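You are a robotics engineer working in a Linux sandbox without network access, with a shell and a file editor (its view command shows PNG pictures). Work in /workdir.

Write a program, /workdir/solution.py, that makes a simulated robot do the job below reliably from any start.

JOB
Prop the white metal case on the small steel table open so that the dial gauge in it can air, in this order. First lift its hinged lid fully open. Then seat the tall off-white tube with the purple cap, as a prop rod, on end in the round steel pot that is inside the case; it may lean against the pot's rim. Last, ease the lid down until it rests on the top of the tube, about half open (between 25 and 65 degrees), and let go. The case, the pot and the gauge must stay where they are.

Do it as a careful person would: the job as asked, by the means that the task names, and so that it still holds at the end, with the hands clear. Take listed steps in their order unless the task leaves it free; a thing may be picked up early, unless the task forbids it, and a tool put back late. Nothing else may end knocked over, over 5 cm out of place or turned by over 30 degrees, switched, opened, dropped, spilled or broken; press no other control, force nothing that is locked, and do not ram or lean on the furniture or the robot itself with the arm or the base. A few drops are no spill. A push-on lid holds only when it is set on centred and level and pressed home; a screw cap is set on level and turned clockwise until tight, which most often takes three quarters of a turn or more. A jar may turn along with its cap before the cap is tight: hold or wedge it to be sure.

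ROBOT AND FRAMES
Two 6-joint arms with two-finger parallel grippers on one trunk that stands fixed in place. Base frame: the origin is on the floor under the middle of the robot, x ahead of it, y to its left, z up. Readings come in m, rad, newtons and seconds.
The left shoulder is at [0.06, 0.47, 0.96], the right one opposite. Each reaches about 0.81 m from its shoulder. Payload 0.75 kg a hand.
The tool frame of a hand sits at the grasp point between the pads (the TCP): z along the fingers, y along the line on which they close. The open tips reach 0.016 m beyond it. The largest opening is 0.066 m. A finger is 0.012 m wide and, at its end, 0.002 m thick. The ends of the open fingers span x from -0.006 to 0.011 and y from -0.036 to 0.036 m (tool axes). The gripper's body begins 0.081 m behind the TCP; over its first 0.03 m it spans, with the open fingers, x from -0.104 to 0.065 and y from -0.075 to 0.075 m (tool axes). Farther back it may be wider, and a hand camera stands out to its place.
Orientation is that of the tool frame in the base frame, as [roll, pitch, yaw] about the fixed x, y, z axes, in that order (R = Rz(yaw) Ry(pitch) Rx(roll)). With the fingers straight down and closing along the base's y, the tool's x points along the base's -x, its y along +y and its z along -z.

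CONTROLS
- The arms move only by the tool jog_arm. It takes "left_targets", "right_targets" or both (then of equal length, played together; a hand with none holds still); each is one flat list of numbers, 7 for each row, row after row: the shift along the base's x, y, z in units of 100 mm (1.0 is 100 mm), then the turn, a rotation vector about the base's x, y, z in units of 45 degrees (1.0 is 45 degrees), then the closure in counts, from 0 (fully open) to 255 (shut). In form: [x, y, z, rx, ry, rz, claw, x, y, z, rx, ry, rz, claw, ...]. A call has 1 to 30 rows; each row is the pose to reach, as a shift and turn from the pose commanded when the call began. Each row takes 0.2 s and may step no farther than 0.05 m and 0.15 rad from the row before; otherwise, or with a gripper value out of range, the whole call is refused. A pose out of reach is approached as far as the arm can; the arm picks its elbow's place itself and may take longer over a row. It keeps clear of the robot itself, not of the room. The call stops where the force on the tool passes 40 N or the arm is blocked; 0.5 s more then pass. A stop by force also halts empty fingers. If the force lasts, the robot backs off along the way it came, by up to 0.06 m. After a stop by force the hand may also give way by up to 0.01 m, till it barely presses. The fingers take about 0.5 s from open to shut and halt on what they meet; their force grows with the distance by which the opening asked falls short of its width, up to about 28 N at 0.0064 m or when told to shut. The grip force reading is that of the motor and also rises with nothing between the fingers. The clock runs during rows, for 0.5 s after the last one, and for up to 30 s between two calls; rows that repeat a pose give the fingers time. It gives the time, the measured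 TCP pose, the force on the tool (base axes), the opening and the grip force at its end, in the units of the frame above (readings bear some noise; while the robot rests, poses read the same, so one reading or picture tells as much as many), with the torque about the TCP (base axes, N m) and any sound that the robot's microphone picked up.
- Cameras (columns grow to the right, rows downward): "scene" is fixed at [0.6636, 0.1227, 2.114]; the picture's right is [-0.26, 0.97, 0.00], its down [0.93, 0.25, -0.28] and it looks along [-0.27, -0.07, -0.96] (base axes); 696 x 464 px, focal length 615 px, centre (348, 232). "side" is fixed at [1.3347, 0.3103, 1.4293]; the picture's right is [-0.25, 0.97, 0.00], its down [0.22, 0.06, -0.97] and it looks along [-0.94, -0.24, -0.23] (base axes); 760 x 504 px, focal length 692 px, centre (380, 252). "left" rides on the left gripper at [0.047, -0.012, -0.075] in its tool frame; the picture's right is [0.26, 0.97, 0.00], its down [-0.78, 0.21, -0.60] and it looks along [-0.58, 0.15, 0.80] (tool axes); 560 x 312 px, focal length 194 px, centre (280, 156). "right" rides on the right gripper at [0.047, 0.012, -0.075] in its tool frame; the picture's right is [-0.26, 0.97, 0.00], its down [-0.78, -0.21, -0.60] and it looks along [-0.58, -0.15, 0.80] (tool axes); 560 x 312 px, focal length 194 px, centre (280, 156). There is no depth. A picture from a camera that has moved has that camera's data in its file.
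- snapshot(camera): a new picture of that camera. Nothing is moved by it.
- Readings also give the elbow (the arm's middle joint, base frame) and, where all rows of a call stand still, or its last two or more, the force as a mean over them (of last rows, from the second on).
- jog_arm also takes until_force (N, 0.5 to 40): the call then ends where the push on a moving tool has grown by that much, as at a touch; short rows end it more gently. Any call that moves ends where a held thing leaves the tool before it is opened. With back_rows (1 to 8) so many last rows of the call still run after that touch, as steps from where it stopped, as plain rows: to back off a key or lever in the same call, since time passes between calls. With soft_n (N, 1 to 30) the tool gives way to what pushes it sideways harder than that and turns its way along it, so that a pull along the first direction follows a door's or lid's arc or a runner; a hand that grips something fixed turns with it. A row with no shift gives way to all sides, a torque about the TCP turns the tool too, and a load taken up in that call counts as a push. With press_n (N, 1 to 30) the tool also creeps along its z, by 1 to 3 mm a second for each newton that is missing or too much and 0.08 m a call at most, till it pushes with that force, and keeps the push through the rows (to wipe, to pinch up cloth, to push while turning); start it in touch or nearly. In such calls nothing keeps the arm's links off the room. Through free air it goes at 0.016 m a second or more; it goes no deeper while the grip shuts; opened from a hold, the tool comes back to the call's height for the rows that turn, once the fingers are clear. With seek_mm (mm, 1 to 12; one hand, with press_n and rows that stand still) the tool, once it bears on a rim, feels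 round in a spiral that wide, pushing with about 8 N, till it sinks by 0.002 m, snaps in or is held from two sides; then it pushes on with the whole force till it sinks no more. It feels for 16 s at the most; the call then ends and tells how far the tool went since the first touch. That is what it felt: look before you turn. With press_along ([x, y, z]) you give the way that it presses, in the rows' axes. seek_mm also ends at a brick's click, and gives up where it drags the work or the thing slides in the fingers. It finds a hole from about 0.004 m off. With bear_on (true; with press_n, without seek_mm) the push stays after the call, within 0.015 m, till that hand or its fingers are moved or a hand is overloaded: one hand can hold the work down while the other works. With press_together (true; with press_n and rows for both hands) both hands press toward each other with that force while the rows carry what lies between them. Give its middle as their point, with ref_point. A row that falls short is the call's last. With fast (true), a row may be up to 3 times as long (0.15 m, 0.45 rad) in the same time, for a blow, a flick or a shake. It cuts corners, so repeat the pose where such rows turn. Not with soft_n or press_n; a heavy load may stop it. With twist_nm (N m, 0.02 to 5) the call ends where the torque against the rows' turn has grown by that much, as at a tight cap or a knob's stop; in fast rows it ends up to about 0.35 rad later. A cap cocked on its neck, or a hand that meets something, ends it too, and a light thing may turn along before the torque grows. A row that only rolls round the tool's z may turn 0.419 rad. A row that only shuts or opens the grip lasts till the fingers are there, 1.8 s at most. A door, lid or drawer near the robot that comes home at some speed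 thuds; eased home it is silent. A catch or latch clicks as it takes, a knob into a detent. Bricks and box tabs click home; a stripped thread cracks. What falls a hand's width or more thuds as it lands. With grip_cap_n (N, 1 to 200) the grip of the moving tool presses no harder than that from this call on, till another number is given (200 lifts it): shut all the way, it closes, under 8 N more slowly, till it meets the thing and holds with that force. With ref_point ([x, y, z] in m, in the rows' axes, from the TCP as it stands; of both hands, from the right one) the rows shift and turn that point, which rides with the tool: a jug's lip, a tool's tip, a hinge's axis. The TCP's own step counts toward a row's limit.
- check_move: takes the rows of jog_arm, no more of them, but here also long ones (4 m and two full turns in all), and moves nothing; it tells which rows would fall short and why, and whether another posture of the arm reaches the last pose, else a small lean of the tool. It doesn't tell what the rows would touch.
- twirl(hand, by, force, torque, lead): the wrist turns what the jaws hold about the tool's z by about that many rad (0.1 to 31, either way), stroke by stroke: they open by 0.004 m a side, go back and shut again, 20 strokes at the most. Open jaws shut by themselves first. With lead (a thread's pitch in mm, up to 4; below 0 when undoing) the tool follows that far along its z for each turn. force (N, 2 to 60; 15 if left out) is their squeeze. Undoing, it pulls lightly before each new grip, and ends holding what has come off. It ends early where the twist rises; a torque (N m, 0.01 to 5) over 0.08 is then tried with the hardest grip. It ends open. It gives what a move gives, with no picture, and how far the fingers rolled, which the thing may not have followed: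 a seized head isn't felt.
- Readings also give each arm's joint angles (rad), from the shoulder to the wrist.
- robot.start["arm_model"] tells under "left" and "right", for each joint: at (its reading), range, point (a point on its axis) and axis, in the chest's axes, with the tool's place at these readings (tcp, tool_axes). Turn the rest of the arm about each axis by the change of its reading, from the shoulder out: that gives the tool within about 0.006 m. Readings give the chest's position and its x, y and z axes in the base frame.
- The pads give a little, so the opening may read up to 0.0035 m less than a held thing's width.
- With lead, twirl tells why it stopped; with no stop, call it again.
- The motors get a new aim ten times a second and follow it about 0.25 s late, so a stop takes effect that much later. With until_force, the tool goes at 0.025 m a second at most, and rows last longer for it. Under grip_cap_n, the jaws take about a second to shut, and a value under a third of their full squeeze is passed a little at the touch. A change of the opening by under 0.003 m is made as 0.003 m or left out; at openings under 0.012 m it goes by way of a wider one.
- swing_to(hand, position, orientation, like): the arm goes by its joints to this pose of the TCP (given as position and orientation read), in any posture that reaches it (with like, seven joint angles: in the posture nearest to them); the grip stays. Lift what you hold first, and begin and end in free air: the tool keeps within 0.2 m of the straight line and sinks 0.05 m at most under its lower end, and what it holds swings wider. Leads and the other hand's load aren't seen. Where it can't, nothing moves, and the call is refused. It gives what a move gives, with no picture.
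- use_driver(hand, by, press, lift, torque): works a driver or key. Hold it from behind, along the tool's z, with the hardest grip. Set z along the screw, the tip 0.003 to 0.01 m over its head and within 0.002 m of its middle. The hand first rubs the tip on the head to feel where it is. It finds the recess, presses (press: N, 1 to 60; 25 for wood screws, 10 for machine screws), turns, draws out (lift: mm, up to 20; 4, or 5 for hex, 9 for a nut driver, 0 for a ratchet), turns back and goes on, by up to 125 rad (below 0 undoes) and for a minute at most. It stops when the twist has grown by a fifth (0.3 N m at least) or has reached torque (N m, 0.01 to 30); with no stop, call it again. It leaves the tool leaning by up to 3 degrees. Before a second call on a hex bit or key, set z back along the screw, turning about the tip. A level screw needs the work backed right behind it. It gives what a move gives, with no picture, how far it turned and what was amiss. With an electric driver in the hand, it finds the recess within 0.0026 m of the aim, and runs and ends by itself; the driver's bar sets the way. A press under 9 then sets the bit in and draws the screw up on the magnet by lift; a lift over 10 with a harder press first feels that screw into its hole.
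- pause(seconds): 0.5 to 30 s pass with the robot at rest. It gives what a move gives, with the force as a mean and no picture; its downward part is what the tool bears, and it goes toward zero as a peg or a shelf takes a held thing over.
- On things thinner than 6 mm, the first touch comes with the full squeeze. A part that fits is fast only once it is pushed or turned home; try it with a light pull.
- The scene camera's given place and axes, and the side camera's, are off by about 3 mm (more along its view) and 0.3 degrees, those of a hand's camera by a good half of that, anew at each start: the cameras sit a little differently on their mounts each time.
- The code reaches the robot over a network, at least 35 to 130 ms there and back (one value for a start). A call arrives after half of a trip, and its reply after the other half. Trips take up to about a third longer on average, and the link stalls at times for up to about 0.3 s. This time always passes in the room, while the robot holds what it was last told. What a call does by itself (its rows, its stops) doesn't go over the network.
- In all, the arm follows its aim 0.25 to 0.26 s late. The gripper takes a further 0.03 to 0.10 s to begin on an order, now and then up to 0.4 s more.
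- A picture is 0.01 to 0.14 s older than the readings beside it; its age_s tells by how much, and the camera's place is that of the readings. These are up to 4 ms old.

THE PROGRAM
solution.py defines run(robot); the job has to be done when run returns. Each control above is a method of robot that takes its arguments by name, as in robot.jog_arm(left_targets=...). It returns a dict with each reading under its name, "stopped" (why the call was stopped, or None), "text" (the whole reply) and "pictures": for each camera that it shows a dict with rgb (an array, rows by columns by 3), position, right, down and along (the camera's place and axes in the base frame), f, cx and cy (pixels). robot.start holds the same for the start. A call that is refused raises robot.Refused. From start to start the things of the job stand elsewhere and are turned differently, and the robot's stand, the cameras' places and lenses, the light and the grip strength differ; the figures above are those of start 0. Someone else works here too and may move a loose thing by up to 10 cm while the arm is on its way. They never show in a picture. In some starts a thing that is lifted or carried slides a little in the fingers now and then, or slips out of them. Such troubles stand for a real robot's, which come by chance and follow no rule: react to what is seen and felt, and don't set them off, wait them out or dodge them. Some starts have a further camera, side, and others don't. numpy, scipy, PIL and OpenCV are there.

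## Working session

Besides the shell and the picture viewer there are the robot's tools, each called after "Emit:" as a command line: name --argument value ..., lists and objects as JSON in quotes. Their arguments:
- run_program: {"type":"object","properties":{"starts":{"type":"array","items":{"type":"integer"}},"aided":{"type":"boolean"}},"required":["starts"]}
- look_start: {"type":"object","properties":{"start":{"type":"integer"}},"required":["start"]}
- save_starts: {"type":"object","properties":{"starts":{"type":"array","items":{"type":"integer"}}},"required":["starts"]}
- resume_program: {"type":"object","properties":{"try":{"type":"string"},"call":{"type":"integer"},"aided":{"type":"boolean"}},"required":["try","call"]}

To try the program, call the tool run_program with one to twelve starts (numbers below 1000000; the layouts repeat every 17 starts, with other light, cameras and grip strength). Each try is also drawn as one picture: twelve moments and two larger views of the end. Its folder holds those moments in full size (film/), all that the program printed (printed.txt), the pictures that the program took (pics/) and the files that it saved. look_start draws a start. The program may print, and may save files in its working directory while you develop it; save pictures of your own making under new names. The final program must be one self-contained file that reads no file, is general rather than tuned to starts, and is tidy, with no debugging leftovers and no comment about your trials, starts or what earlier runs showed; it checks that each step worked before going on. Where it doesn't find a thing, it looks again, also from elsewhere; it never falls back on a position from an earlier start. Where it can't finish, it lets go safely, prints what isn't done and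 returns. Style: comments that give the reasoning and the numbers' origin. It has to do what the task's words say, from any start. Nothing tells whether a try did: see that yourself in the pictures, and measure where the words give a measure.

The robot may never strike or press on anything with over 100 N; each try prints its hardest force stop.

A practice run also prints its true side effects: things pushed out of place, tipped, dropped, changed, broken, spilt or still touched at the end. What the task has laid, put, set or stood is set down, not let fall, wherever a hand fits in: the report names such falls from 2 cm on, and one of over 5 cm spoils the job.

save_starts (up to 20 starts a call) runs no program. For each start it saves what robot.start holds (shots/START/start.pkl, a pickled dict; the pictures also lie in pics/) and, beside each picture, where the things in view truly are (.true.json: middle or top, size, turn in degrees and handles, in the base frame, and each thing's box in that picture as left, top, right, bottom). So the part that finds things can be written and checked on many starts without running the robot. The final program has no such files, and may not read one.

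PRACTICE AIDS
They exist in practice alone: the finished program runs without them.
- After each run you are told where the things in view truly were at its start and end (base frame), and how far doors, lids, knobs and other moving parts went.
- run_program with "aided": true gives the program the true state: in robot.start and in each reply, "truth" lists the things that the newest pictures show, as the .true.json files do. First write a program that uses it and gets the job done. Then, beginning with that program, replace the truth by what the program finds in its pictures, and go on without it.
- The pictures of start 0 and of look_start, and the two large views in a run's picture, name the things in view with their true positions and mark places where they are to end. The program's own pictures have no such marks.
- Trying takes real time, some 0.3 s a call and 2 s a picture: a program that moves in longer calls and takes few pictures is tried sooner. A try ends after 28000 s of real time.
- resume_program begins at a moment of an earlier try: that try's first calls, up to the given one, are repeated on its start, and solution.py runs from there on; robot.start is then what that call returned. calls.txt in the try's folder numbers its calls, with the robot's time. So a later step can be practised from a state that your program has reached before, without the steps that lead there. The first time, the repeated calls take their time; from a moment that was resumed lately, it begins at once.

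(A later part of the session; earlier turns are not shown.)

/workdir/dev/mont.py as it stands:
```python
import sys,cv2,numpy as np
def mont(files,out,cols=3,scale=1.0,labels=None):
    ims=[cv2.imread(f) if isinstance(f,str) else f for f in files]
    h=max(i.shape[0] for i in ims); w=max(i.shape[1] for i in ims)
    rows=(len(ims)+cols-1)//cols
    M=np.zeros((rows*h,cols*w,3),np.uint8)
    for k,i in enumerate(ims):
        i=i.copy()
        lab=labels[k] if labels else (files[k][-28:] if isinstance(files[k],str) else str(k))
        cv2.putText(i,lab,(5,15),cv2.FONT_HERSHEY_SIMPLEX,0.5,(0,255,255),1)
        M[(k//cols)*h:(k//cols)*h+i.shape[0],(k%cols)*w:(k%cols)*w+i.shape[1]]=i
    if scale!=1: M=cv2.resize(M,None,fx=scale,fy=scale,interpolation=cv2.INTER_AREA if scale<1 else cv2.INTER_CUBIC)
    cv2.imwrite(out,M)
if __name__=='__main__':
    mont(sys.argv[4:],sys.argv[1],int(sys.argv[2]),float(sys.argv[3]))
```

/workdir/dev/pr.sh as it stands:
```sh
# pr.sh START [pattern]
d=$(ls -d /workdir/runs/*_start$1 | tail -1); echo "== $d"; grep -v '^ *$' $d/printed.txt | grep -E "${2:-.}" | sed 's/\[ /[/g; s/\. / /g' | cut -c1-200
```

```bash
cd /workdir && ls runs | tail -8 && sh dev/pr.sh 12 && sh dev/pr.sh 15
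```

```text
012_start16
013_start12
014_start1
014_start10
014_start12
014_start15
014_start16
014_start3
== /workdir/runs/014_start12
  2 survey l 0.65 d[2 -2] lm[0 0 0] g66.1 | lid -0.0 piv [0 0 0]
  2 survey l 0.64 dt[0 -2 -4] terr[-3 0 -1] lm[0 0 0] g66.1 | lid -0.0 piv [0 0 0]
  4 <genexpr> l 0.68 e[1 -1 -15][3 1 -1] lm[-3 1 7] g66.1 | lid -0.0 piv [0 0 0]
  7 <genexpr> r 0.65 e[-12 -4 -10][-1 -6 2] rm[-1 1 0] g36.1 | lid -0.0 piv [0 0 0]
 10 <genexpr> l 0.71 e[1 -6 -8][3 1 -2] lm[0 3 -2] g36.1 | lid -0.0 piv [0 0 0]
 12 grasp_bar l 0.71 e[-2 -7 -9][3 0 -2] lm[-1 1 -2] g36.1 | lid -0.0 piv [0 0 0]
 16 take_lid r 0.43 LID 29.0 d[3 0] rm[-1 1 0] g36.1 | lid 28.9 piv [0 0 0]
 18 grasp_bar r 0.50 e[-11 4 -3][-2 -7 0] rm[1 -1 -3] g36.1 | lid 29.0 piv [0 0 0]
 24 <genexpr> l 0.75 e[-4 -5 -17][2 1 -1] LID 26.6 lm[-4 0 6] g36.1 | lid 27.7 piv [6 3 0]
 26 <genexpr> l 0.75 LID 32.1 d[-1 -1] lm[-4 0 6] g36.1 | lid 33.6 piv [5 3 0]
 28 <genexpr> l 0.70 LID 64.9 d[-1 0] lm[-4 0 6] g36.1 | lid 66.0 piv [5 3 0]
 30 <genexpr> l 0.78 LID 86.6 d[0 0] lm[-4 0 6] g36.1 | lid 87.6 piv [5 3 0]
 32 <genexpr> l 0.79 LID 97.6 d[0 0] lm[-4 0 6] g36.1 | lid 99.2 piv [5 3 0]
 34 locate_pot l 0.69 e[-2 3 -14][2 1 -1] LID 99.1 d[4 8] lm[-4 0 6] g36.1 | lid 99.3 piv [5 3 0]
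 34 locate_pot l 0.64 POT[-70 21] lm[-4 0 6] g36.1 | lid 99.3 piv [5 3 0]
 37 <genexpr> l 0.70 e[-5 -9 -10][2 3 -4] dt[3 -3 1] terr[-1 -4 0] lm[1 -2 4] g66.1 | lid 99.7 piv [5 3 0]
 39 <genexpr> l 0.71 e[-6 -11 -9][2 3 -4] dt[1 -1 1] terr[1 -4 1] lm[-1 1 1] g66.1 | lid 99.7 piv [5 3 0]
 43 look_holdi l 0.63 dt[0 1 0] terr[0 -6 4] lm[-1 -1 -4] g49.4 | lid 99.8 piv [5 3 0]
 43 look_holdi l 0.78 e[-6 -9 -11][3 2 -4] lm[-1 -1 -4] g49.4 | lid 99.8 piv [5 3 0]
 45 look_holdi l 0.59 mid[5 1 139] foot[3 3 151] tilt[1 1] lm[6 0 -8] g49.4 | lid 99.8 piv [5 3 0] mid [3 2 140] tilt 2
 45 look_holdi l 0.52 e[-2 -8 -9][3 2 -2] lm[6 0 -8] g49.4 | lid 99.8 piv [5 3 0] mid [3 2 140] tilt 2
 47 look_holdi l 0.59 mid[5 6 87] foot[3 7 99] tilt[1 1] lm[6 1 -8] g49.4 | lid 99.9 piv [5 3 0] mid [-3 6 85] tilt 2
 47 look_holdi l 0.55 e[-9 -16 -8][5 1 -2] lm[6 1 -8] g49.4 | lid 99.9 piv [5 3 0] mid [-3 6 85] tilt 2
 49 look_holdi l 0.55 mid[0 5 46] foot[1 5 58] tilt[0 0] lm[0 1 1] g49.4 | lid 99.9 piv [5 3 0] mid [-4 10 46] tilt 2
 49 look_holdi l 0.51 e[-12 -11 -10][3 0 -3] lm[0 1 1] g49.4 | lid 99.9 piv [5 3 0] mid [-4 10 46] tilt 2
 51 look_holdi l 0.55 mid[0 2 -2] foot[1 2 10] tilt[0 0] lm[1 -1 5] g49.4 | lid 99.9 piv [5 3 0] mid [-2 4 0] tilt 0
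 51 look_holdi l 0.58 e[-15 -9 -8][3 0 -4] lm[1 -1 5] g49.4 | lid 99.9 piv [5 3 0] mid [-2 4 0] tilt 0
 56 <genexpr> l 0.76 e[-4 -3 -17][2 1 -2] LID 99.4 lm[-3 -2 1] g66.1 | lid 100.0 piv [5 3 0] mid [-2 4 0] tilt 0
 57 <genexpr> l 0.77 LID 99.0 d[0 0] lm[-3 -2 1] g66.1 | lid 100.0 piv [5 3 0] mid [-2 4 0] tilt 0
 57 watch_tube l 0.54 mid[-3 7 -1] foot[-3 6 11] tilt[0 0] lm[-3 -2 1] g66.1 | lid 100.0 piv [5 3 0] mid [-2 4 0] tilt 0
 59 <genexpr> l 0.72 LID 79.4 d[0 0] lm[-3 -2 1] g66.1 | lid 80.2 piv [5 3 0] mid [-2 4 0] tilt 0
 61 <genexpr> l 0.70 LID 60.3 d[-1 0] lm[-3 -2 1] g66.1 | lid 61.3 piv [5 3 0] mid [-2 4 0] tilt 0
 63 <genexpr> l 0.70 LID 58.2 d[0 0] lm[-3 -2 1] g66.1 | lid 59.3 piv [5 3 0] mid [-2 4 0] tilt 0
 63 watch_tube l 0.59 mid[-3 8 -1] foot[-4 11 11] tilt[2 0] lm[-3 -2 1] g66.1 | lid 59.3 piv [5 3 0] mid [-2 4 0] tilt 0
 65 <genexpr> l 0.70 LID 56.2 d[0 0] lm[-3 -2 1] g66.1 | lid 57.2 piv [5 3 0] mid [-2 4 0] tilt 0
 65 watch_tube l 0.62 mid[-3 10 -2] foot[-4 13 11] tilt[2 1] lm[-3 -2 1] g66.1 | lid 57.2 piv [5 3 0] mid [-2 4 0] tilt 0
 67 <genexpr> l 0.72 LID 54.1 d[0 0] lm[-3 -2 1] g66.1 | lid 55.0 piv [5 3 0] mid [-2 7 1] tilt 2
 67 watch_tube l 0.60 mid[-3 12 -2] foot[-4 13 10] tilt[1 1] lm[-3 -2 1] g66.1 | lid 55.0 piv [5 3 0] mid [-2 7 1] tilt 2
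 69 <genexpr> l 0.72 LID 52.1 d[0 0] lm[-3 -2 1] g66.1 | lid 53.0 piv [5 3 0] mid [-2 10 1] tilt 3
 69 watch_tube l 0.60 mid[-3 15 -2] foot[-4 14 10] tilt[-1 1] lm[-3 -2 1] g66.1 | lid 53.0 piv [5 3 0] mid [-2 10 1] tilt 3
 71 <genexpr> l 0.73 LID 49.6 d[0 0] lm[-3 -2 1] g66.1 | lid 50.4 piv [5 3 0] mid [-3 13 2] tilt 5
 71 watch_tube l 0.60 mid[-4 18 -2] foot[-4 13 11] tilt[-3 0] lm[-3 -2 1] g66.1 | lid 50.4 piv [5 3 0] mid [-3 13 2] tilt 5
 73 <genexpr> l 0.74 LID 47.4 d[0 0] lm[-3 -2 1] g66.1 | lid 48.1 piv [5 3 0] mid [-4 16 2] tilt 7
 73 watch_tube l 0.58 mid[-4 19 -1] foot[-3 9 12] tilt[-6 -1] lm[-3 -2 1] g66.1 | lid 48.1 piv [5 3 0] mid [-4 16 2] tilt 7
 75 <genexpr> l 0.73 LID 45.4 d[0 0] lm[-3 -2 1] g66.1 | lid 46.2 piv [5 3 0] mid [-4 19 3] tilt 8
 75 watch_tube l 0.60 mid[-4 22 0] foot[-3 6 13] tilt[-8 -1] lm[-3 -2 1] g66.1 | lid 46.2 piv [5 3 0] mid [-4 19 3] tilt 8
 77 <genexpr> l 0.75 LID 42.7 d[0 0] lm[-3 -2 1] g66.1 | lid 43.6 piv [5 3 0] mid [-4 23 2] tilt 11
 77 watch_tube l 0.59 mid[-5 27 0] foot[-4 8 14] tilt[-11 -1] lm[-3 -2 1] g66.1 | lid 43.6 piv [5 3 0] mid [-4 23 2] tilt 11
 79 <genexpr> l 0.74 LID 42.1 d[1 1] lm[-3 -2 1] g66.1 | lid 43.0 piv [6 4 0] mid [-4 24 2] tilt 12
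 79 watch_tube l 0.59 mid[-5 27 1] foot[-3 5 15] tilt[-12 -1] lm[-3 -2 1] g66.1 | lid 43.0 piv [6 4 0] mid [-4 24 2] tilt 12
 83 <genexpr> l 0.74 LID 42.1 d[0 -1] lm[-3 -2 1] g66.1 | lid 43.0 piv [6 4 0] mid [-3 24 2] tilt 12
 83 watch_tube l 0.59 mid[-4 26 1] foot[-2 3 16] tilt[-13 -1] lm[-3 -2 1] g66.1 | lid 43.0 piv [6 4 0] mid [-3 24 2] tilt 12
Done: the lid rests on the tube at 42 degrees.
real time 372
== /workdir/runs/014_start15
  2 survey l 0.77 d[0 1] lm[0 0 0] g66.0 | lid -0.0 piv [0 0 0]
  2 survey l 0.70 dt[4 2 0] terr[1 0 1] lm[0 0 0] g66.0 | lid -0.0 piv [0 0 0]
  5 <genexpr> l 0.76 e[-1 1 -9][0 2 0] lm[0 0 3] g66.0 | lid -0.0 piv [0 0 0]
  8 <genexpr> r 0.65 e[-2 1 4][4 2 -2] rm[-1 -1 2] g36.1 | lid -0.0 piv [0 0 0]
 10 grasp_bar r 0.66 e[1 1 0][5 1 -2] rm[1 0 2] g36.1 | lid -0.0 piv [0 0 0]
 14 <genexpr> l 0.76 LID 35.0 d[2 1] lm[0 0 3] g66.0 | lid 35.5 piv [2 1 0]
 16 <genexpr> l 0.74 LID 67.5 d[0 0] lm[0 0 3] g66.0 | lid 67.9 piv [2 1 0]
 18 <genexpr> l 0.75 LID 89.7 d[1 1] lm[0 0 3] g66.0 | lid 89.3 piv [2 1 0]
 20 <genexpr> l 0.76 LID 100.4 d[0 0] lm[0 0 3] g66.0 | lid 99.5 piv [2 1 0]
 22 locate_pot l 0.79 e[-3 3 -11][0 2 0] LID 99.5 d[0 0] lm[0 0 3] g66.0 | lid 99.6 piv [2 1 0]
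 22 locate_pot l 0.74 POT[-70 21] lm[0 0 3] g66.0 | lid 99.6 piv [2 1 0]
 25 <genexpr> l 0.70 e[-2 -5 -1][-1 2 -1] dt[-1 -1 0] terr[0 -1 1] lm[2 3 6] g66.0 | lid 100.0 piv [2 1 0]
 27 <genexpr> l 0.77 e[-2 -4 1][-1 1 -1] dt[0 1 1] terr[0 0 2] lm[0 4 -5] g66.0 | lid 100.0 piv [2 1 0]
 31 look_holdi l 0.65 dt[1 1 1] terr[-1 -2 5] lm[4 -5 -25] g49.5 | lid 100.0 piv [2 1 0]
 31 look_holdi l 0.61 e[-2 -3 -4][-1 2 -1] lm[4 -5 -25] g49.5 | lid 100.0 piv [2 1 0]
  TEXT 32 seat_tube ['stopped in row 3 (left hand): the force on the tool passed its limit at 40 N (the readings are from after the stop); the commanded pose is now the measured one']
Attempt 1 ended: the left arm was stopped (stopped in row 3 (left hand): the force on the tool passed its limit at 40 N (the readings are from after the stop); the commanded pose is now the measured o
  TEXT 34 seat_tube ['stopped in row 4 (left hand): the force on the tool passed its limit at 40 N (the readings are from after the stop); the commanded pose is now the measured one']
Attempt 2 ended: the left arm was stopped (stopped in row 4 (left hand): the force on the tool passed its limit at 40 N (the readings are from after the stop); the commanded pose is now the measured o
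  TEXT 36 seat_tube ['stopped in row 4 (left hand): the force on the tool passed its limit at 40 N (the readings are from after the stop); the commanded pose is now the measured one']
Attempt 3 ended: the left arm was stopped (stopped in row 4 (left hand): the force on the tool passed its limit at 40 N (the readings are from after the stop); the commanded pose is now the measured o
 39 look_holdi l 0.65 mid[-6 43 130] foot[2 5 149] tilt[-21 -5] lm[5 3 -9] g49.5 | lid 100.0 piv [2 1 0] mid [-4 42 136] tilt 22
 39 look_holdi l 0.71 e[0 -4 2][-1 1 -1] lm[5 3 -9] g49.5 | lid 100.0 piv [2 1 0] mid [-4 42 136] tilt 22
 41 look_holdi l 0.62 mid[-5 27 83] foot[1 5 97] tilt[-12 -3] lm[2 -1 -9] g49.5 | lid 100.0 piv [2 1 0] mid [-5 28 82] tilt 12
 41 look_holdi l 0.72 e[-2 -3 2][0 1 -1] lm[2 -1 -9] g49.5 | lid 100.0 piv [2 1 0] mid [-5 28 82] tilt 12
 43 look_holdi l 0.66 mid[-3 19 46] foot[1 1 60] tilt[-10 -3] lm[1 -2 2] g49.5 | lid 100.0 piv [2 1 0] mid [-3 19 45] tilt 10
 43 look_holdi l 0.67 e[-1 -3 2][0 1 -1] lm[1 -2 2] g49.5 | lid 100.0 piv [2 1 0] mid [-3 19 45] tilt 10
 45 look_holdi l 0.63 mid[0 5 3] foot[1 0 15] tilt[-2 -1] lm[1 -3 11] g49.5 | lid 100.0 piv [2 1 0] mid [-1 5 1] tilt 2
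 45 look_holdi l 0.70 e[-2 -1 1][-1 1 -1] lm[1 -3 11] g49.5 | lid 100.0 piv [2 1 0] mid [-1 5 1] tilt 2
 50 <genexpr> l 0.72 e[-3 2 -11][0 2 0] LID 101.5 lm[-3 -4 -13] g66.0 | lid 100.0 piv [2 1 0] mid [1 1 0] tilt 0
 51 <genexpr> l 0.73 LID 101.7 d[0 0] lm[-3 -4 -13] g66.0 | lid 100.0 piv [2 1 0] mid [1 1 0] tilt 0
 51 watch_tube l 0.60 mid[1 2 -1] foot[2 2 11] tilt[0 -1] lm[-3 -4 -13] g66.0 | lid 100.0 piv [2 1 0] mid [1 1 0] tilt 0
 53 <genexpr> l 0.73 LID 77.7 d[0 0] lm[-3 -4 -13] g66.0 | lid 77.7 piv [2 1 0] mid [1 1 0] tilt 0
 55 <genexpr> l 0.69 LID 62.4 d[-1 0] lm[-3 -4 -13] g66.0 | lid 62.8 piv [2 1 0] mid [1 1 0] tilt 0
 57 <genexpr> l 0.71 LID 58.9 d[0 0] lm[-3 -4 -13] g66.0 | lid 59.4 piv [2 1 0] mid [1 1 0] tilt 0
 57 watch_tube l 0.60 mid[1 1 -2] foot[2 3 10] tilt[1 -1] lm[-3 -4 -13] g66.0 | lid 59.4 piv [2 1 0] mid [1 1 0] tilt 0
 59 <genexpr> l 0.71 LID 56.8 d[0 0] lm[-3 -4 -13] g66.0 | lid 57.3 piv [2 1 0] mid [1 3 0] tilt 1
 59 watch_tube l 0.61 mid[1 4 -2] foot[1 4 10] tilt[0 0] lm[-3 -4 -13] g66.0 | lid 57.3 piv [2 1 0] mid [1 3 0] tilt 1
 61 <genexpr> l 0.70 LID 54.6 d[0 0] lm[-3 -4 -13] g66.0 | lid 55.2 piv [2 1 0] mid [1 6 1] tilt 2
 61 watch_tube l 0.61 mid[1 6 -2] foot[1 5 10] tilt[-1 0] lm[-3 -4 -13] g66.0 | lid 55.2 piv [2 1 0] mid [1 6 1] tilt 2
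 63 <genexpr> l 0.70 LID 52.3 d[0 0] lm[-3 -4 -13] g66.0 | lid 52.9 piv [2 1 0] mid [1 9 1] tilt 4
 63 watch_tube l 0.59 mid[2 9 -2] foot[2 4 10] tilt[-3 0] lm[-3 -4 -13] g66.0 | lid 52.9 piv [2 1 0] mid [1 9 1] tilt 4
 65 <genexpr> l 0.70 LID 50.3 d[0 0] lm[-3 -4 -13] g66.0 | lid 50.7 piv [2 1 0] mid [2 12 2] tilt 6
 65 watch_tube l 0.57 mid[4 7 -2] foot[5 -4 10] tilt[-6 -1] lm[-3 -4 -13] g66.0 | lid 50.7 piv [2 1 0] mid [2 12 2] tilt 6
 67 <genexpr> l 0.71 LID 47.9 d[0 0] lm[-3 -4 -13] g66.0 | lid 48.3 piv [2 1 0] mid [2 16 2] tilt 8
 67 watch_tube l 0.56 mid[5 9 -1] foot[6 -9 12] tilt[-10 -1] lm[-3 -4 -13] g66.0 | lid 48.3 piv [2 1 0] mid [2 16 2] tilt 8
 69 <genexpr> l 0.72 LID 45.2 d[0 0] lm[-3 -4 -13] g66.0 | lid 45.6 piv [2 1 0] mid [3 20 3] tilt 10
 69 watch_tube l 0.56 mid[10 1 3] foot[15 -33 21] tilt[-19 -3] lm[-3 -4 -13] g66.0 | lid 45.6 piv [2 1 0] mid [3 20 3] tilt 10
Attempt 4 ended: the tube doesn't stand in the pot.
 75 survey l 0.72 e[-2 2 -11][0 2 1] LID 45.4 d[2 2] lm[-8 1 -2] g66.0 | lid 45.2 piv [2 1 0] mid [3 21 3] tilt 10
 75 survey l 0.37 mid[2 37 -10] foot[2 37 2] tilt[0 0] lm[-8 1 -2] g66.0 | lid 45.2 piv [2 1 0] mid [3 21 3] tilt 10
 75 survey l 0.60 mid[4 20 1] foot[3 1 15] tilt[-11 1] lm[-8 1 -2] g66.0 | lid 45.2 piv [2 1 0] mid [3 21 3] tilt 10
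 79 <genexpr> l 0.71 e[3 4 -11][-1 1 2] LID 42.9 lm[4 -2 -9] g66.0 | lid 44.3 piv [2 1 0] mid [3 22 3] tilt 11
 81 <genexpr> l 0.70 LID 41.8 d[0 0] lm[4 -2 -9] g66.0 | lid 43.2 piv [2 1 0] mid [4 24 3] tilt 12
 81 watch_tube l 0.62 mid[3 24 1] foot[0 0 16] tilt[-13 1] lm[4 -2 -9] g66.0 | lid 43.2 piv [2 1 0] mid [4 24 3] tilt 12
 83 <genexpr> l 0.69 LID 41.0 d[0 1] lm[4 -2 -9] g66.0 | lid 42.5 piv [2 2 1] mid [4 24 2] tilt 13
 83 watch_tube l 0.62 mid[2 25 1] foot[0 0 17] tilt[-14 1] lm[4 -2 -9] g66.0 | lid 42.5 piv [2 2 1] mid [4 24 2] tilt 13
 87 <genexpr> l 0.71 LID 41.3 d[0 0] lm[4 -2 -9] g66.0 | lid 42.8 piv [2 1 0] mid [4 24 3] tilt 12
 87 watch_tube l 0.62 mid[3 25 1] foot[1 -1 16] tilt[-14 1] lm[4 -2 -9] g66.0 | lid 42.8 piv [2 1 0] mid [4 24 3] tilt 12
Done: the lid rests on the tube at 41 degrees.
real time 426
```

```bash
cd /workdir && sh dev/pr.sh 3; sh dev/pr.sh 1 'TEXT|Attempt|Done|Not done'; sh dev/pr.sh 10 'TEXT|Attempt|Done|Not done'; sh dev/pr.sh 16 'TEXT|Attempt|Done|Not done'
```

```text
== /workdir/runs/014_start3
  2 survey l 0.50 d[4 2] lm[0 0 0] g66.0 | lid -0.0 piv [0 0 0]
  2 survey l 0.58 dt[0 2 0] terr[0 5 -1] lm[0 0 0] g66.0 | lid -0.0 piv [0 0 0]
  4 <genexpr> l 0.83 e[0 1 -7][0 0 0] lm[-4 1 6] g66.0 | lid -0.0 piv [0 0 0]
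  7 <genexpr> r 0.66 e[-3 5 4][1 0 -1] rm[-1 -2 3] g36.1 | lid -0.0 piv [0 0 0]
  9 grasp_bar r 0.60 e[-2 1 5][2 0 1] rm[-1 1 0] g36.1 | lid -0.0 piv [0 0 0]
 13 <genexpr> l 0.80 LID 35.9 d[0 -1] lm[-4 1 6] g66.0 | lid 36.2 piv [0 -1 0]
 15 <genexpr> l 0.78 LID 66.5 d[0 0] lm[-4 1 6] g66.0 | lid 66.7 piv [0 -1 0]
 17 <genexpr> l 0.83 LID 87.2 d[0 0] lm[-4 1 6] g66.0 | lid 86.7 piv [0 -1 0]
 19 <genexpr> l 0.85 LID 99.8 d[0 0] lm[-4 1 6] g66.0 | lid 97.9 piv [0 -1 0]
 21 locate_pot l 0.56 e[-3 4 -8][0 -1 0] LID 99.9 d[-3 1] lm[-4 1 6] g66.0 | lid 98.0 piv [0 -1 0]
 21 locate_pot l 0.74 POT[-69 20] lm[-4 1 6] g66.0 | lid 98.0 piv [0 -1 0]
 24 <genexpr> l 0.80 e[1 0 -5][1 0 -1] dt[1 -2 0] terr[1 3 -1] lm[0 -3 1] g66.0 | lid 98.3 piv [0 -1 0]
 26 <genexpr> l 0.75 e[1 0 -4][1 0 -1] dt[0 0 1] terr[2 3 -1] lm[1 3 -1] g66.0 | lid 98.4 piv [0 -1 0]
 30 look_holdi l 0.68 dt[2 0 1] terr[1 3 -1] lm[-2 0 -7] g51.7 | lid 98.5 piv [0 -1 0]
 30 look_holdi l 0.20 e[1 0 -4][1 0 -1] lm[-2 0 -7] g51.7 | lid 98.5 piv [0 -1 0]
 32 look_holdi l 0.63 mid[0 0 145] foot[-1 2 157] tilt[1 1] lm[0 0 -3] g51.7 | lid 98.6 piv [0 -1 0] mid [-1 -1 144] tilt 1
 32 look_holdi l 0.68 e[0 -8 -3][2 0 1] lm[0 0 -3] g51.7 | lid 98.6 piv [0 -1 0] mid [-1 -1 144] tilt 1
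 34 look_holdi l 0.59 mid[4 5 89] foot[3 6 101] tilt[0 1] lm[6 0 -5] g51.7 | lid 98.6 piv [0 -1 0] mid [3 11 87] tilt 1
 34 look_holdi l 0.64 e[0 -4 -4][1 -1 0] lm[6 0 -5] g51.7 | lid 98.6 piv [0 -1 0] mid [3 11 87] tilt 1
 36 look_holdi l 0.62 mid[0 4 95] foot[1 4 107] tilt[0 0] lm[0 1 1] g51.7 | lid 98.6 piv [0 -1 0] mid [0 6 94] tilt 1
 36 look_holdi l 0.68 e[-1 -3 -4][1 -1 0] lm[0 1 1] g51.7 | lid 98.6 piv [0 -1 0] mid [0 6 94] tilt 1
 38 look_holdi l 0.55 mid[0 3 47] foot[0 3 59] tilt[0 0] lm[0 -1 1] g51.7 | lid 98.6 piv [0 -1 0] mid [1 5 46] tilt 1
 38 look_holdi l 0.69 e[-1 2 -6][0 -1 0] lm[0 -1 1] g51.7 | lid 98.6 piv [0 -1 0] mid [1 5 46] tilt 1
 40 look_holdi l 0.64 mid[1 4 0] foot[1 2 12] tilt[-1 0] lm[1 0 8] g51.7 | lid 98.6 piv [0 -1 0] mid [1 2 0] tilt 1
 40 look_holdi l 0.69 e[-1 1 -6][0 -1 0] lm[1 0 8] g51.7 | lid 98.6 piv [0 -1 0] mid [1 2 0] tilt 1
 45 <genexpr> l 0.84 e[-2 3 -9][0 -1 0] LID 100.5 lm[-5 -1 3] g65.8 | lid 98.7 piv [0 -1 0] mid [1 3 0] tilt 0
 46 <genexpr> l 0.84 LID 100.7 d[0 0] lm[-5 -1 3] g65.8 | lid 98.7 piv [0 -1 0] mid [1 3 0] tilt 0
 46 watch_tube l 0.59 mid[0 5 0] foot[1 5 12] tilt[0 -1] lm[-5 -1 3] g65.8 | lid 98.7 piv [0 -1 0] mid [1 3 0] tilt 0
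 48 <genexpr> l 0.81 LID 77.7 d[0 0] lm[-5 -1 3] g65.8 | lid 77.8 piv [0 -1 0] mid [1 3 0] tilt 0
 50 <genexpr> l 0.78 LID 61.0 d[0 0] lm[-5 -1 3] g65.8 | lid 61.5 piv [0 -1 0] mid [1 3 0] tilt 0
 52 <genexpr> l 0.79 LID 59.0 d[0 0] lm[-5 -1 3] g65.8 | lid 59.4 piv [0 -1 0] mid [1 3 0] tilt 0
 52 watch_tube l 0.62 mid[0 5 -1] foot[0 5 11] tilt[0 0] lm[-5 -1 3] g65.8 | lid 59.4 piv [0 -1 0] mid [1 3 0] tilt 0
 54 <genexpr> l 0.78 LID 57.0 d[0 0] lm[-5 -1 3] g65.8 | lid 57.4 piv [0 -1 0] mid [1 4 0] tilt 1
 54 watch_tube l 0.60 mid[0 5 -1] foot[0 4 11] tilt[-1 0] lm[-5 -1 3] g65.8 | lid 57.4 piv [0 -1 0] mid [1 4 0] tilt 1
 56 <genexpr> l 0.77 LID 54.5 d[0 0] lm[-5 -1 3] g65.8 | lid 55.0 piv [0 -1 0] mid [1 7 1] tilt 2
 56 watch_tube l 0.62 mid[0 8 -1] foot[0 5 11] tilt[-2 0] lm[-5 -1 3] g65.8 | lid 55.0 piv [0 -1 0] mid [1 7 1] tilt 2
 58 <genexpr> l 0.78 LID 52.9 d[0 0] lm[-5 -1 3] g65.8 | lid 53.3 piv [0 -1 0] mid [0 9 1] tilt 3
 58 watch_tube l 0.61 mid[-1 10 0] foot[0 5 12] tilt[-3 0] lm[-5 -1 3] g65.8 | lid 53.3 piv [0 -1 0] mid [0 9 1] tilt 3
 60 <genexpr> l 0.77 LID 50.5 d[0 0] lm[-5 -1 3] g65.8 | lid 50.9 piv [0 -1 0] mid [0 12 2] tilt 5
 60 watch_tube l 0.61 mid[-1 13 0] foot[1 4 12] tilt[-5 -1] lm[-5 -1 3] g65.8 | lid 50.9 piv [0 -1 0] mid [0 12 2] tilt 5
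 62 <genexpr> l 0.79 LID 47.6 d[0 0] lm[-5 -1 3] g65.8 | lid 47.9 piv [0 -1 0] mid [-1 17 2] tilt 7
 62 watch_tube l 0.62 mid[-2 18 0] foot[0 4 13] tilt[-7 -1] lm[-5 -1 3] g65.8 | lid 47.9 piv [0 -1 0] mid [-1 17 2] tilt 7
 64 <genexpr> l 0.79 LID 45.9 d[0 0] lm[-5 -1 3] g65.8 | lid 46.2 piv [0 -1 0] mid [-1 20 3] tilt 9
 64 watch_tube l 0.61 mid[-2 18 2] foot[0 -2 16] tilt[-11 -1] lm[-5 -1 3] g65.8 | lid 46.2 piv [0 -1 0] mid [-1 20 3] tilt 9
 66 <genexpr> l 0.80 LID 43.4 d[0 0] lm[-5 -1 3] g65.8 | lid 43.7 piv [0 -1 0] mid [-2 23 3] tilt 11
 66 watch_tube l 0.63 mid[-2 23 3] foot[0 -1 18] tilt[-13 -1] lm[-5 -1 3] g65.8 | lid 43.7 piv [0 -1 0] mid [-2 23 3] tilt 11
 68 <genexpr> l 0.78 LID 42.3 d[1 1] lm[-5 -1 3] g65.8 | lid 42.8 piv [1 0 0] mid [-1 25 2] tilt 12
 68 watch_tube l 0.62 mid[-3 25 3] foot[0 0 19] tilt[-14 -1] lm[-5 -1 3] g65.8 | lid 42.8 piv [1 0 0] mid [-1 25 2] tilt 12
 70 <genexpr> l 0.79 LID 42.0 d[0 2] lm[-5 -1 3] g65.8 | lid 42.7 piv [1 3 3] mid [-1 26 3] tilt 13
 70 watch_tube l 0.59 mid[1 17 6] foot[6 -19 24] tilt[-20 -3] lm[-5 -1 3] g65.8 | lid 42.7 piv [1 3 3] mid [-1 26 3] tilt 13
 72 <genexpr> l 0.74 LID 41.5 d[1 1] lm[-5 -1 3] g65.8 | lid 42.6 piv [2 5 4] mid [-1 26 2] tilt 14
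 72 watch_tube l 0.61 mid[4 5 11] foot[13 -43 35] tilt[-27 -5] lm[-5 -1 3] g65.8 | lid 42.6 piv [2 5 4] mid [-1 26 2] tilt 14
Attempt 1 ended: the tube doesn't stand in the pot.
 78 survey l 0.53 e[-4 -4 -4][0 -1 1] LID 41.3 d[6 -5] lm[-1 -5 -3] g65.8 | lid 42.4 piv [2 5 4] mid [-1 27 2] tilt 14
 78 survey l 0.38 mid[-4 53 -3] foot[-4 53 9] tilt[0 0] lm[-1 -5 -3] g65.8 | lid 42.4 piv [2 5 4] mid [-1 27 2] tilt 14
 78 survey l 0.55 mid[-1 29 4] foot[1 3 19] tilt[-14 -1] lm[-1 -5 -3] g65.8 | lid 42.4 piv [2 5 4] mid [-1 27 2] tilt 14
 80 <genexpr> l 0.80 e[-2 -5 -1][1 0 0] LID 41.5 lm[-2 0 3] g65.8 | lid 41.9 piv [2 6 4] mid [0 27 2] tilt 15
 82 <genexpr> l 0.74 LID 42.0 d[3 6] lm[-2 0 3] g65.8 | lid 41.8 piv [5 9 0] mid [0 25 3] tilt 14
 82 watch_tube l 0.63 mid[-2 24 4] foot[-1 -3 20] tilt[-15 -1] lm[-2 0 3] g65.8 | lid 41.8 piv [5 9 0] mid [0 25 3] tilt 14
 86 <genexpr> l 0.75 LID 41.9 d[0 0] lm[-2 0 3] g65.8 | lid 41.8 piv [5 9 0] mid [0 25 3] tilt 14
 86 watch_tube l 0.62 mid[-2 24 4] foot[0 -4 20] tilt[-15 -1] lm[-2 0 3] g65.8 | lid 41.8 piv [5 9 0] mid [0 25 3] tilt 14
Done: the lid rests on the tube at 42 degrees.
real time 382
== /workdir/runs/014_start1
Done: the lid rests on the tube at 43 degrees.
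== /workdir/runs/014_start10
Done: the lid rests on the tube at 43 degrees.
== /workdir/runs/014_start16
Done: the lid rests on the tube at 43 degrees.
```

```bash
cd /workdir && cat dev/vis.py | head -60; cat > dev/mv.py <<'E'
import pickle,sys,glob,numpy as np
np.set_printoptions(precision=3,suppress=True,linewidth=220)
d=sorted(glob.glob('/workdir/runs/*_start%s'%sys.argv[1]))[-1] if '_' not in sys.argv[1] else '/workdir/runs/'+sys.argv[1]
side=sys.argv[2]; a,b=int(sys.argv[3]),int(sys.argv[4])
for n,who,kw,r in pickle.load(open(d+'/moves.pkl','rb')):
    if a<=n<=b:
        rows=len(kw.get(side+'_targets',[]))//7
        print(n,who[:12],rows,'t%.1f'%r['time'],np.array(r[side+'_position']),'F',np.array(r[side+'_force']).round(0),'q',np.array(r[side+'_joint angles']).round(2),'g',r[side+'_finger_gap'],'STOP' if r['stopped'] else '')
E
python dev/mv.py 15 left 22 50
```

```text
import sys,pickle,json,time,types
sys.path.insert(0,'/workdir/dev')
import glob
for f in sorted(glob.glob('/workdir/src/[a-y]_*.py')): exec(compile(open(f).read(),f,'exec'))
from mont import mont
np.set_printoptions(precision=4,suppress=True,linewidth=170)
def things(t): return t['things'] if isinstance(t,dict) else t
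def true_state(ts,old=None):
    s=np.zeros(19) if old is None else old.copy()
    for x in ts:
        if x['name']=='gauge case lid':
            a=np.array(x['axis']); s[YAW]=np.arctan2(a[1],a[0]); s[CASE]=np.array(x['pivot'])-turn(Z*s[YAW])@HINGE; s[LID]=x['now']*DEG
    for x in ts:
        if x['name']=='oil pot' and 'centre' in x: s[POT]=to_part(s,'body',np.array(x['centre']))[:2]
        if x['name']=='grease cartridge': s[TUBE]=np.array(x['centre'])+Z*0.105; s[TUBE_TURN]=0
    return s
def start(n):
    st=pickle.load(open(f'/workdir/shots/{n}/start.pkl','rb')); ts=[]
    for f in glob.glob(f'/workdir/shots/{n}/pics/*.true.json'): ts+=json.load(open(f))['things']
    return st,true_state(ts)
def draw(view,state,parts,k=2,tube_known=True,crop=None):
    im=cv2.resize(view.rgb[...,::-1],None,fx=k,fy=k,interpolation=cv2.INTER_CUBIC)
    o=Outline(view,state,parts,spread(lid=1),tube_known)
    for uv,s in zip(o.uv,o.seen):
        cv2.circle(im,tuple(np.round(((uv+0.5)*k-0.5)*16).astype(int).tolist()),14,(0,200,0) if s else (0,0,255),-1,cv2.LINE_AA,4)
    if crop and len(o.uv):
        c=np.clip(((o.uv.min(0)+o.uv.max(0))/2).astype(int),np.array(crop)//2,view.size-np.array(crop)//2)-np.array(crop)//2
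        im=im[c[1]*k:(c[1]+crop[1])*k,c[0]*k:(c[0]+crop[0])*k]
    return im
def log(n,run=None):
    d=sorted(glob.glob(f'/workdir/runs/{run or "*"}_start{n}'))[-1]; return pickle.load(open(d+'/log.pkl','rb'))
def lview(e): return View(e['pic'],types.SimpleNamespace(p=e['p'],gap=e['gap'],side=e['side']))
def views(e): return [View(*a) for a in e['pics']]
def tstate(e): return true_state([v for k,v in e['truth'].items() if k!='p0'])
23 grasp_tube 1 t43.3 [0.431 0.045 1.274] F [-2.  2. -0.] q [0.69 0.19 0.   1.03 0.65 0.9  2.49] g 0.066 
24 grasp_tube 19 t48.1 [0.511 0.074 1.123] F [2. 0. 6.] q [0.51 0.3  0.   1.57 1.81 0.71 1.16] g 0.066 
26 grasp_tube 5 t50.2 [0.521 0.046 1.08 ] F [-13.  11.   0.] q [0.56 0.42 0.   1.53 1.91 0.67 1.07] g 0.066 
28 grasp_tube 6 t52.5 [ 0.538 -0.005  1.077] F [-15.  13.  -0.] q [0.62 0.56 0.   1.29 1.8  0.59 1.19] g 0.066 
29 grasp_tube 4 t54.1 [ 0.538 -0.006  1.077] F [-10.  10.   0.] q [0.62 0.56 0.   1.29 1.8  0.59 1.18] g 0.0495 
30 lift_tube 5 t55.7 [ 0.542 -0.011  1.127] F [  4.  -2. -12.] q [0.62 0.55 0.   1.12 1.46 0.58 1.59] g 0.0495 
32 seat_tube 25 t57.7 [ 0.541 -0.011  1.127] F [-10.   6.  -4.] q [0.62 0.55 0.   1.13 1.48 0.58 1.56] g 0.0495 STOP
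33 seat_tube 0 t58.9 [ 0.541 -0.011  1.127] F [-9.  7. -4.] q [0.62 0.55 0.   1.12 1.48 0.58 1.56] g 0.0495 
34 seat_tube 25 t60.6 [ 0.534 -0.016  1.128] F [-10.   7.  -5.] q [0.64 0.54 0.   1.16 1.6  0.57 1.44] g 0.0495 STOP
35 seat_tube 0 t61.7 [ 0.534 -0.016  1.127] F [-10.   7.  -5.] q [0.64 0.54 0.   1.16 1.6  0.57 1.44] g 0.0495 
36 seat_tube 22 t63.4 [ 0.531 -0.018  1.138] F [-6.  3. -3.] q [0.64 0.53 0.   1.17 1.68 0.57 1.38] g 0.0495 STOP
37 seat_tube 0 t64.5 [ 0.532 -0.017  1.137] F [-5.  1. -2.] q [0.64 0.53 0.   1.17 1.67 0.57 1.38] g 0.0495 
38 seat_tube 20 t69.4 [ 0.433 -0.089  1.221] F [1. 1. 2.] q [0.87 0.48 0.   1.18 2.31 0.55 0.83] g 0.0495 
40 carry 4 t71.5 [ 0.435 -0.111  1.169] F [-14.  19.  -6.] q [0.88 0.55 0.   1.15 2.07 0.46 1.04] g 0.0495 
42 carry 8 t74.5 [ 0.438 -0.122  1.133] F [ 2. -1.  1.] q [0.9  0.6  0.   1.15 2.12 0.46 0.96] g 0.0495 
44 carry 15 t78.9 [ 0.442 -0.143  1.09 ] F [-12.  17.   2.] q [0.91 0.69 0.   1.05 1.84 0.38 1.22] g 0.0495 
46 release_tube 1 t80.5 [ 0.444 -0.148  1.089] F [-10.  15.   7.] q [0.92 0.72 0.   1.01 1.81 0.38 1.25] g 0.0495 
47 release_tube 4 t82.9 [ 0.444 -0.148  1.089] F [-0.  0.  0.] q [0.92 0.72 0.   1.01 1.81 0.38 1.25] g 0.066 
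48 release_tube 14 t86.3 [ 0.413 -0.022  1.094] F [ 12. -13.  -2.] q [0.79 0.3  0.   1.67 2.09 0.58 0.9 ] g 0.066 
49 take_post 21 t91.3 [0.43  0.045 1.257] F [ 0. -1. -8.] q [0.69 0.17 0.   1.1  0.65 0.86 2.43] g 0.066 
```

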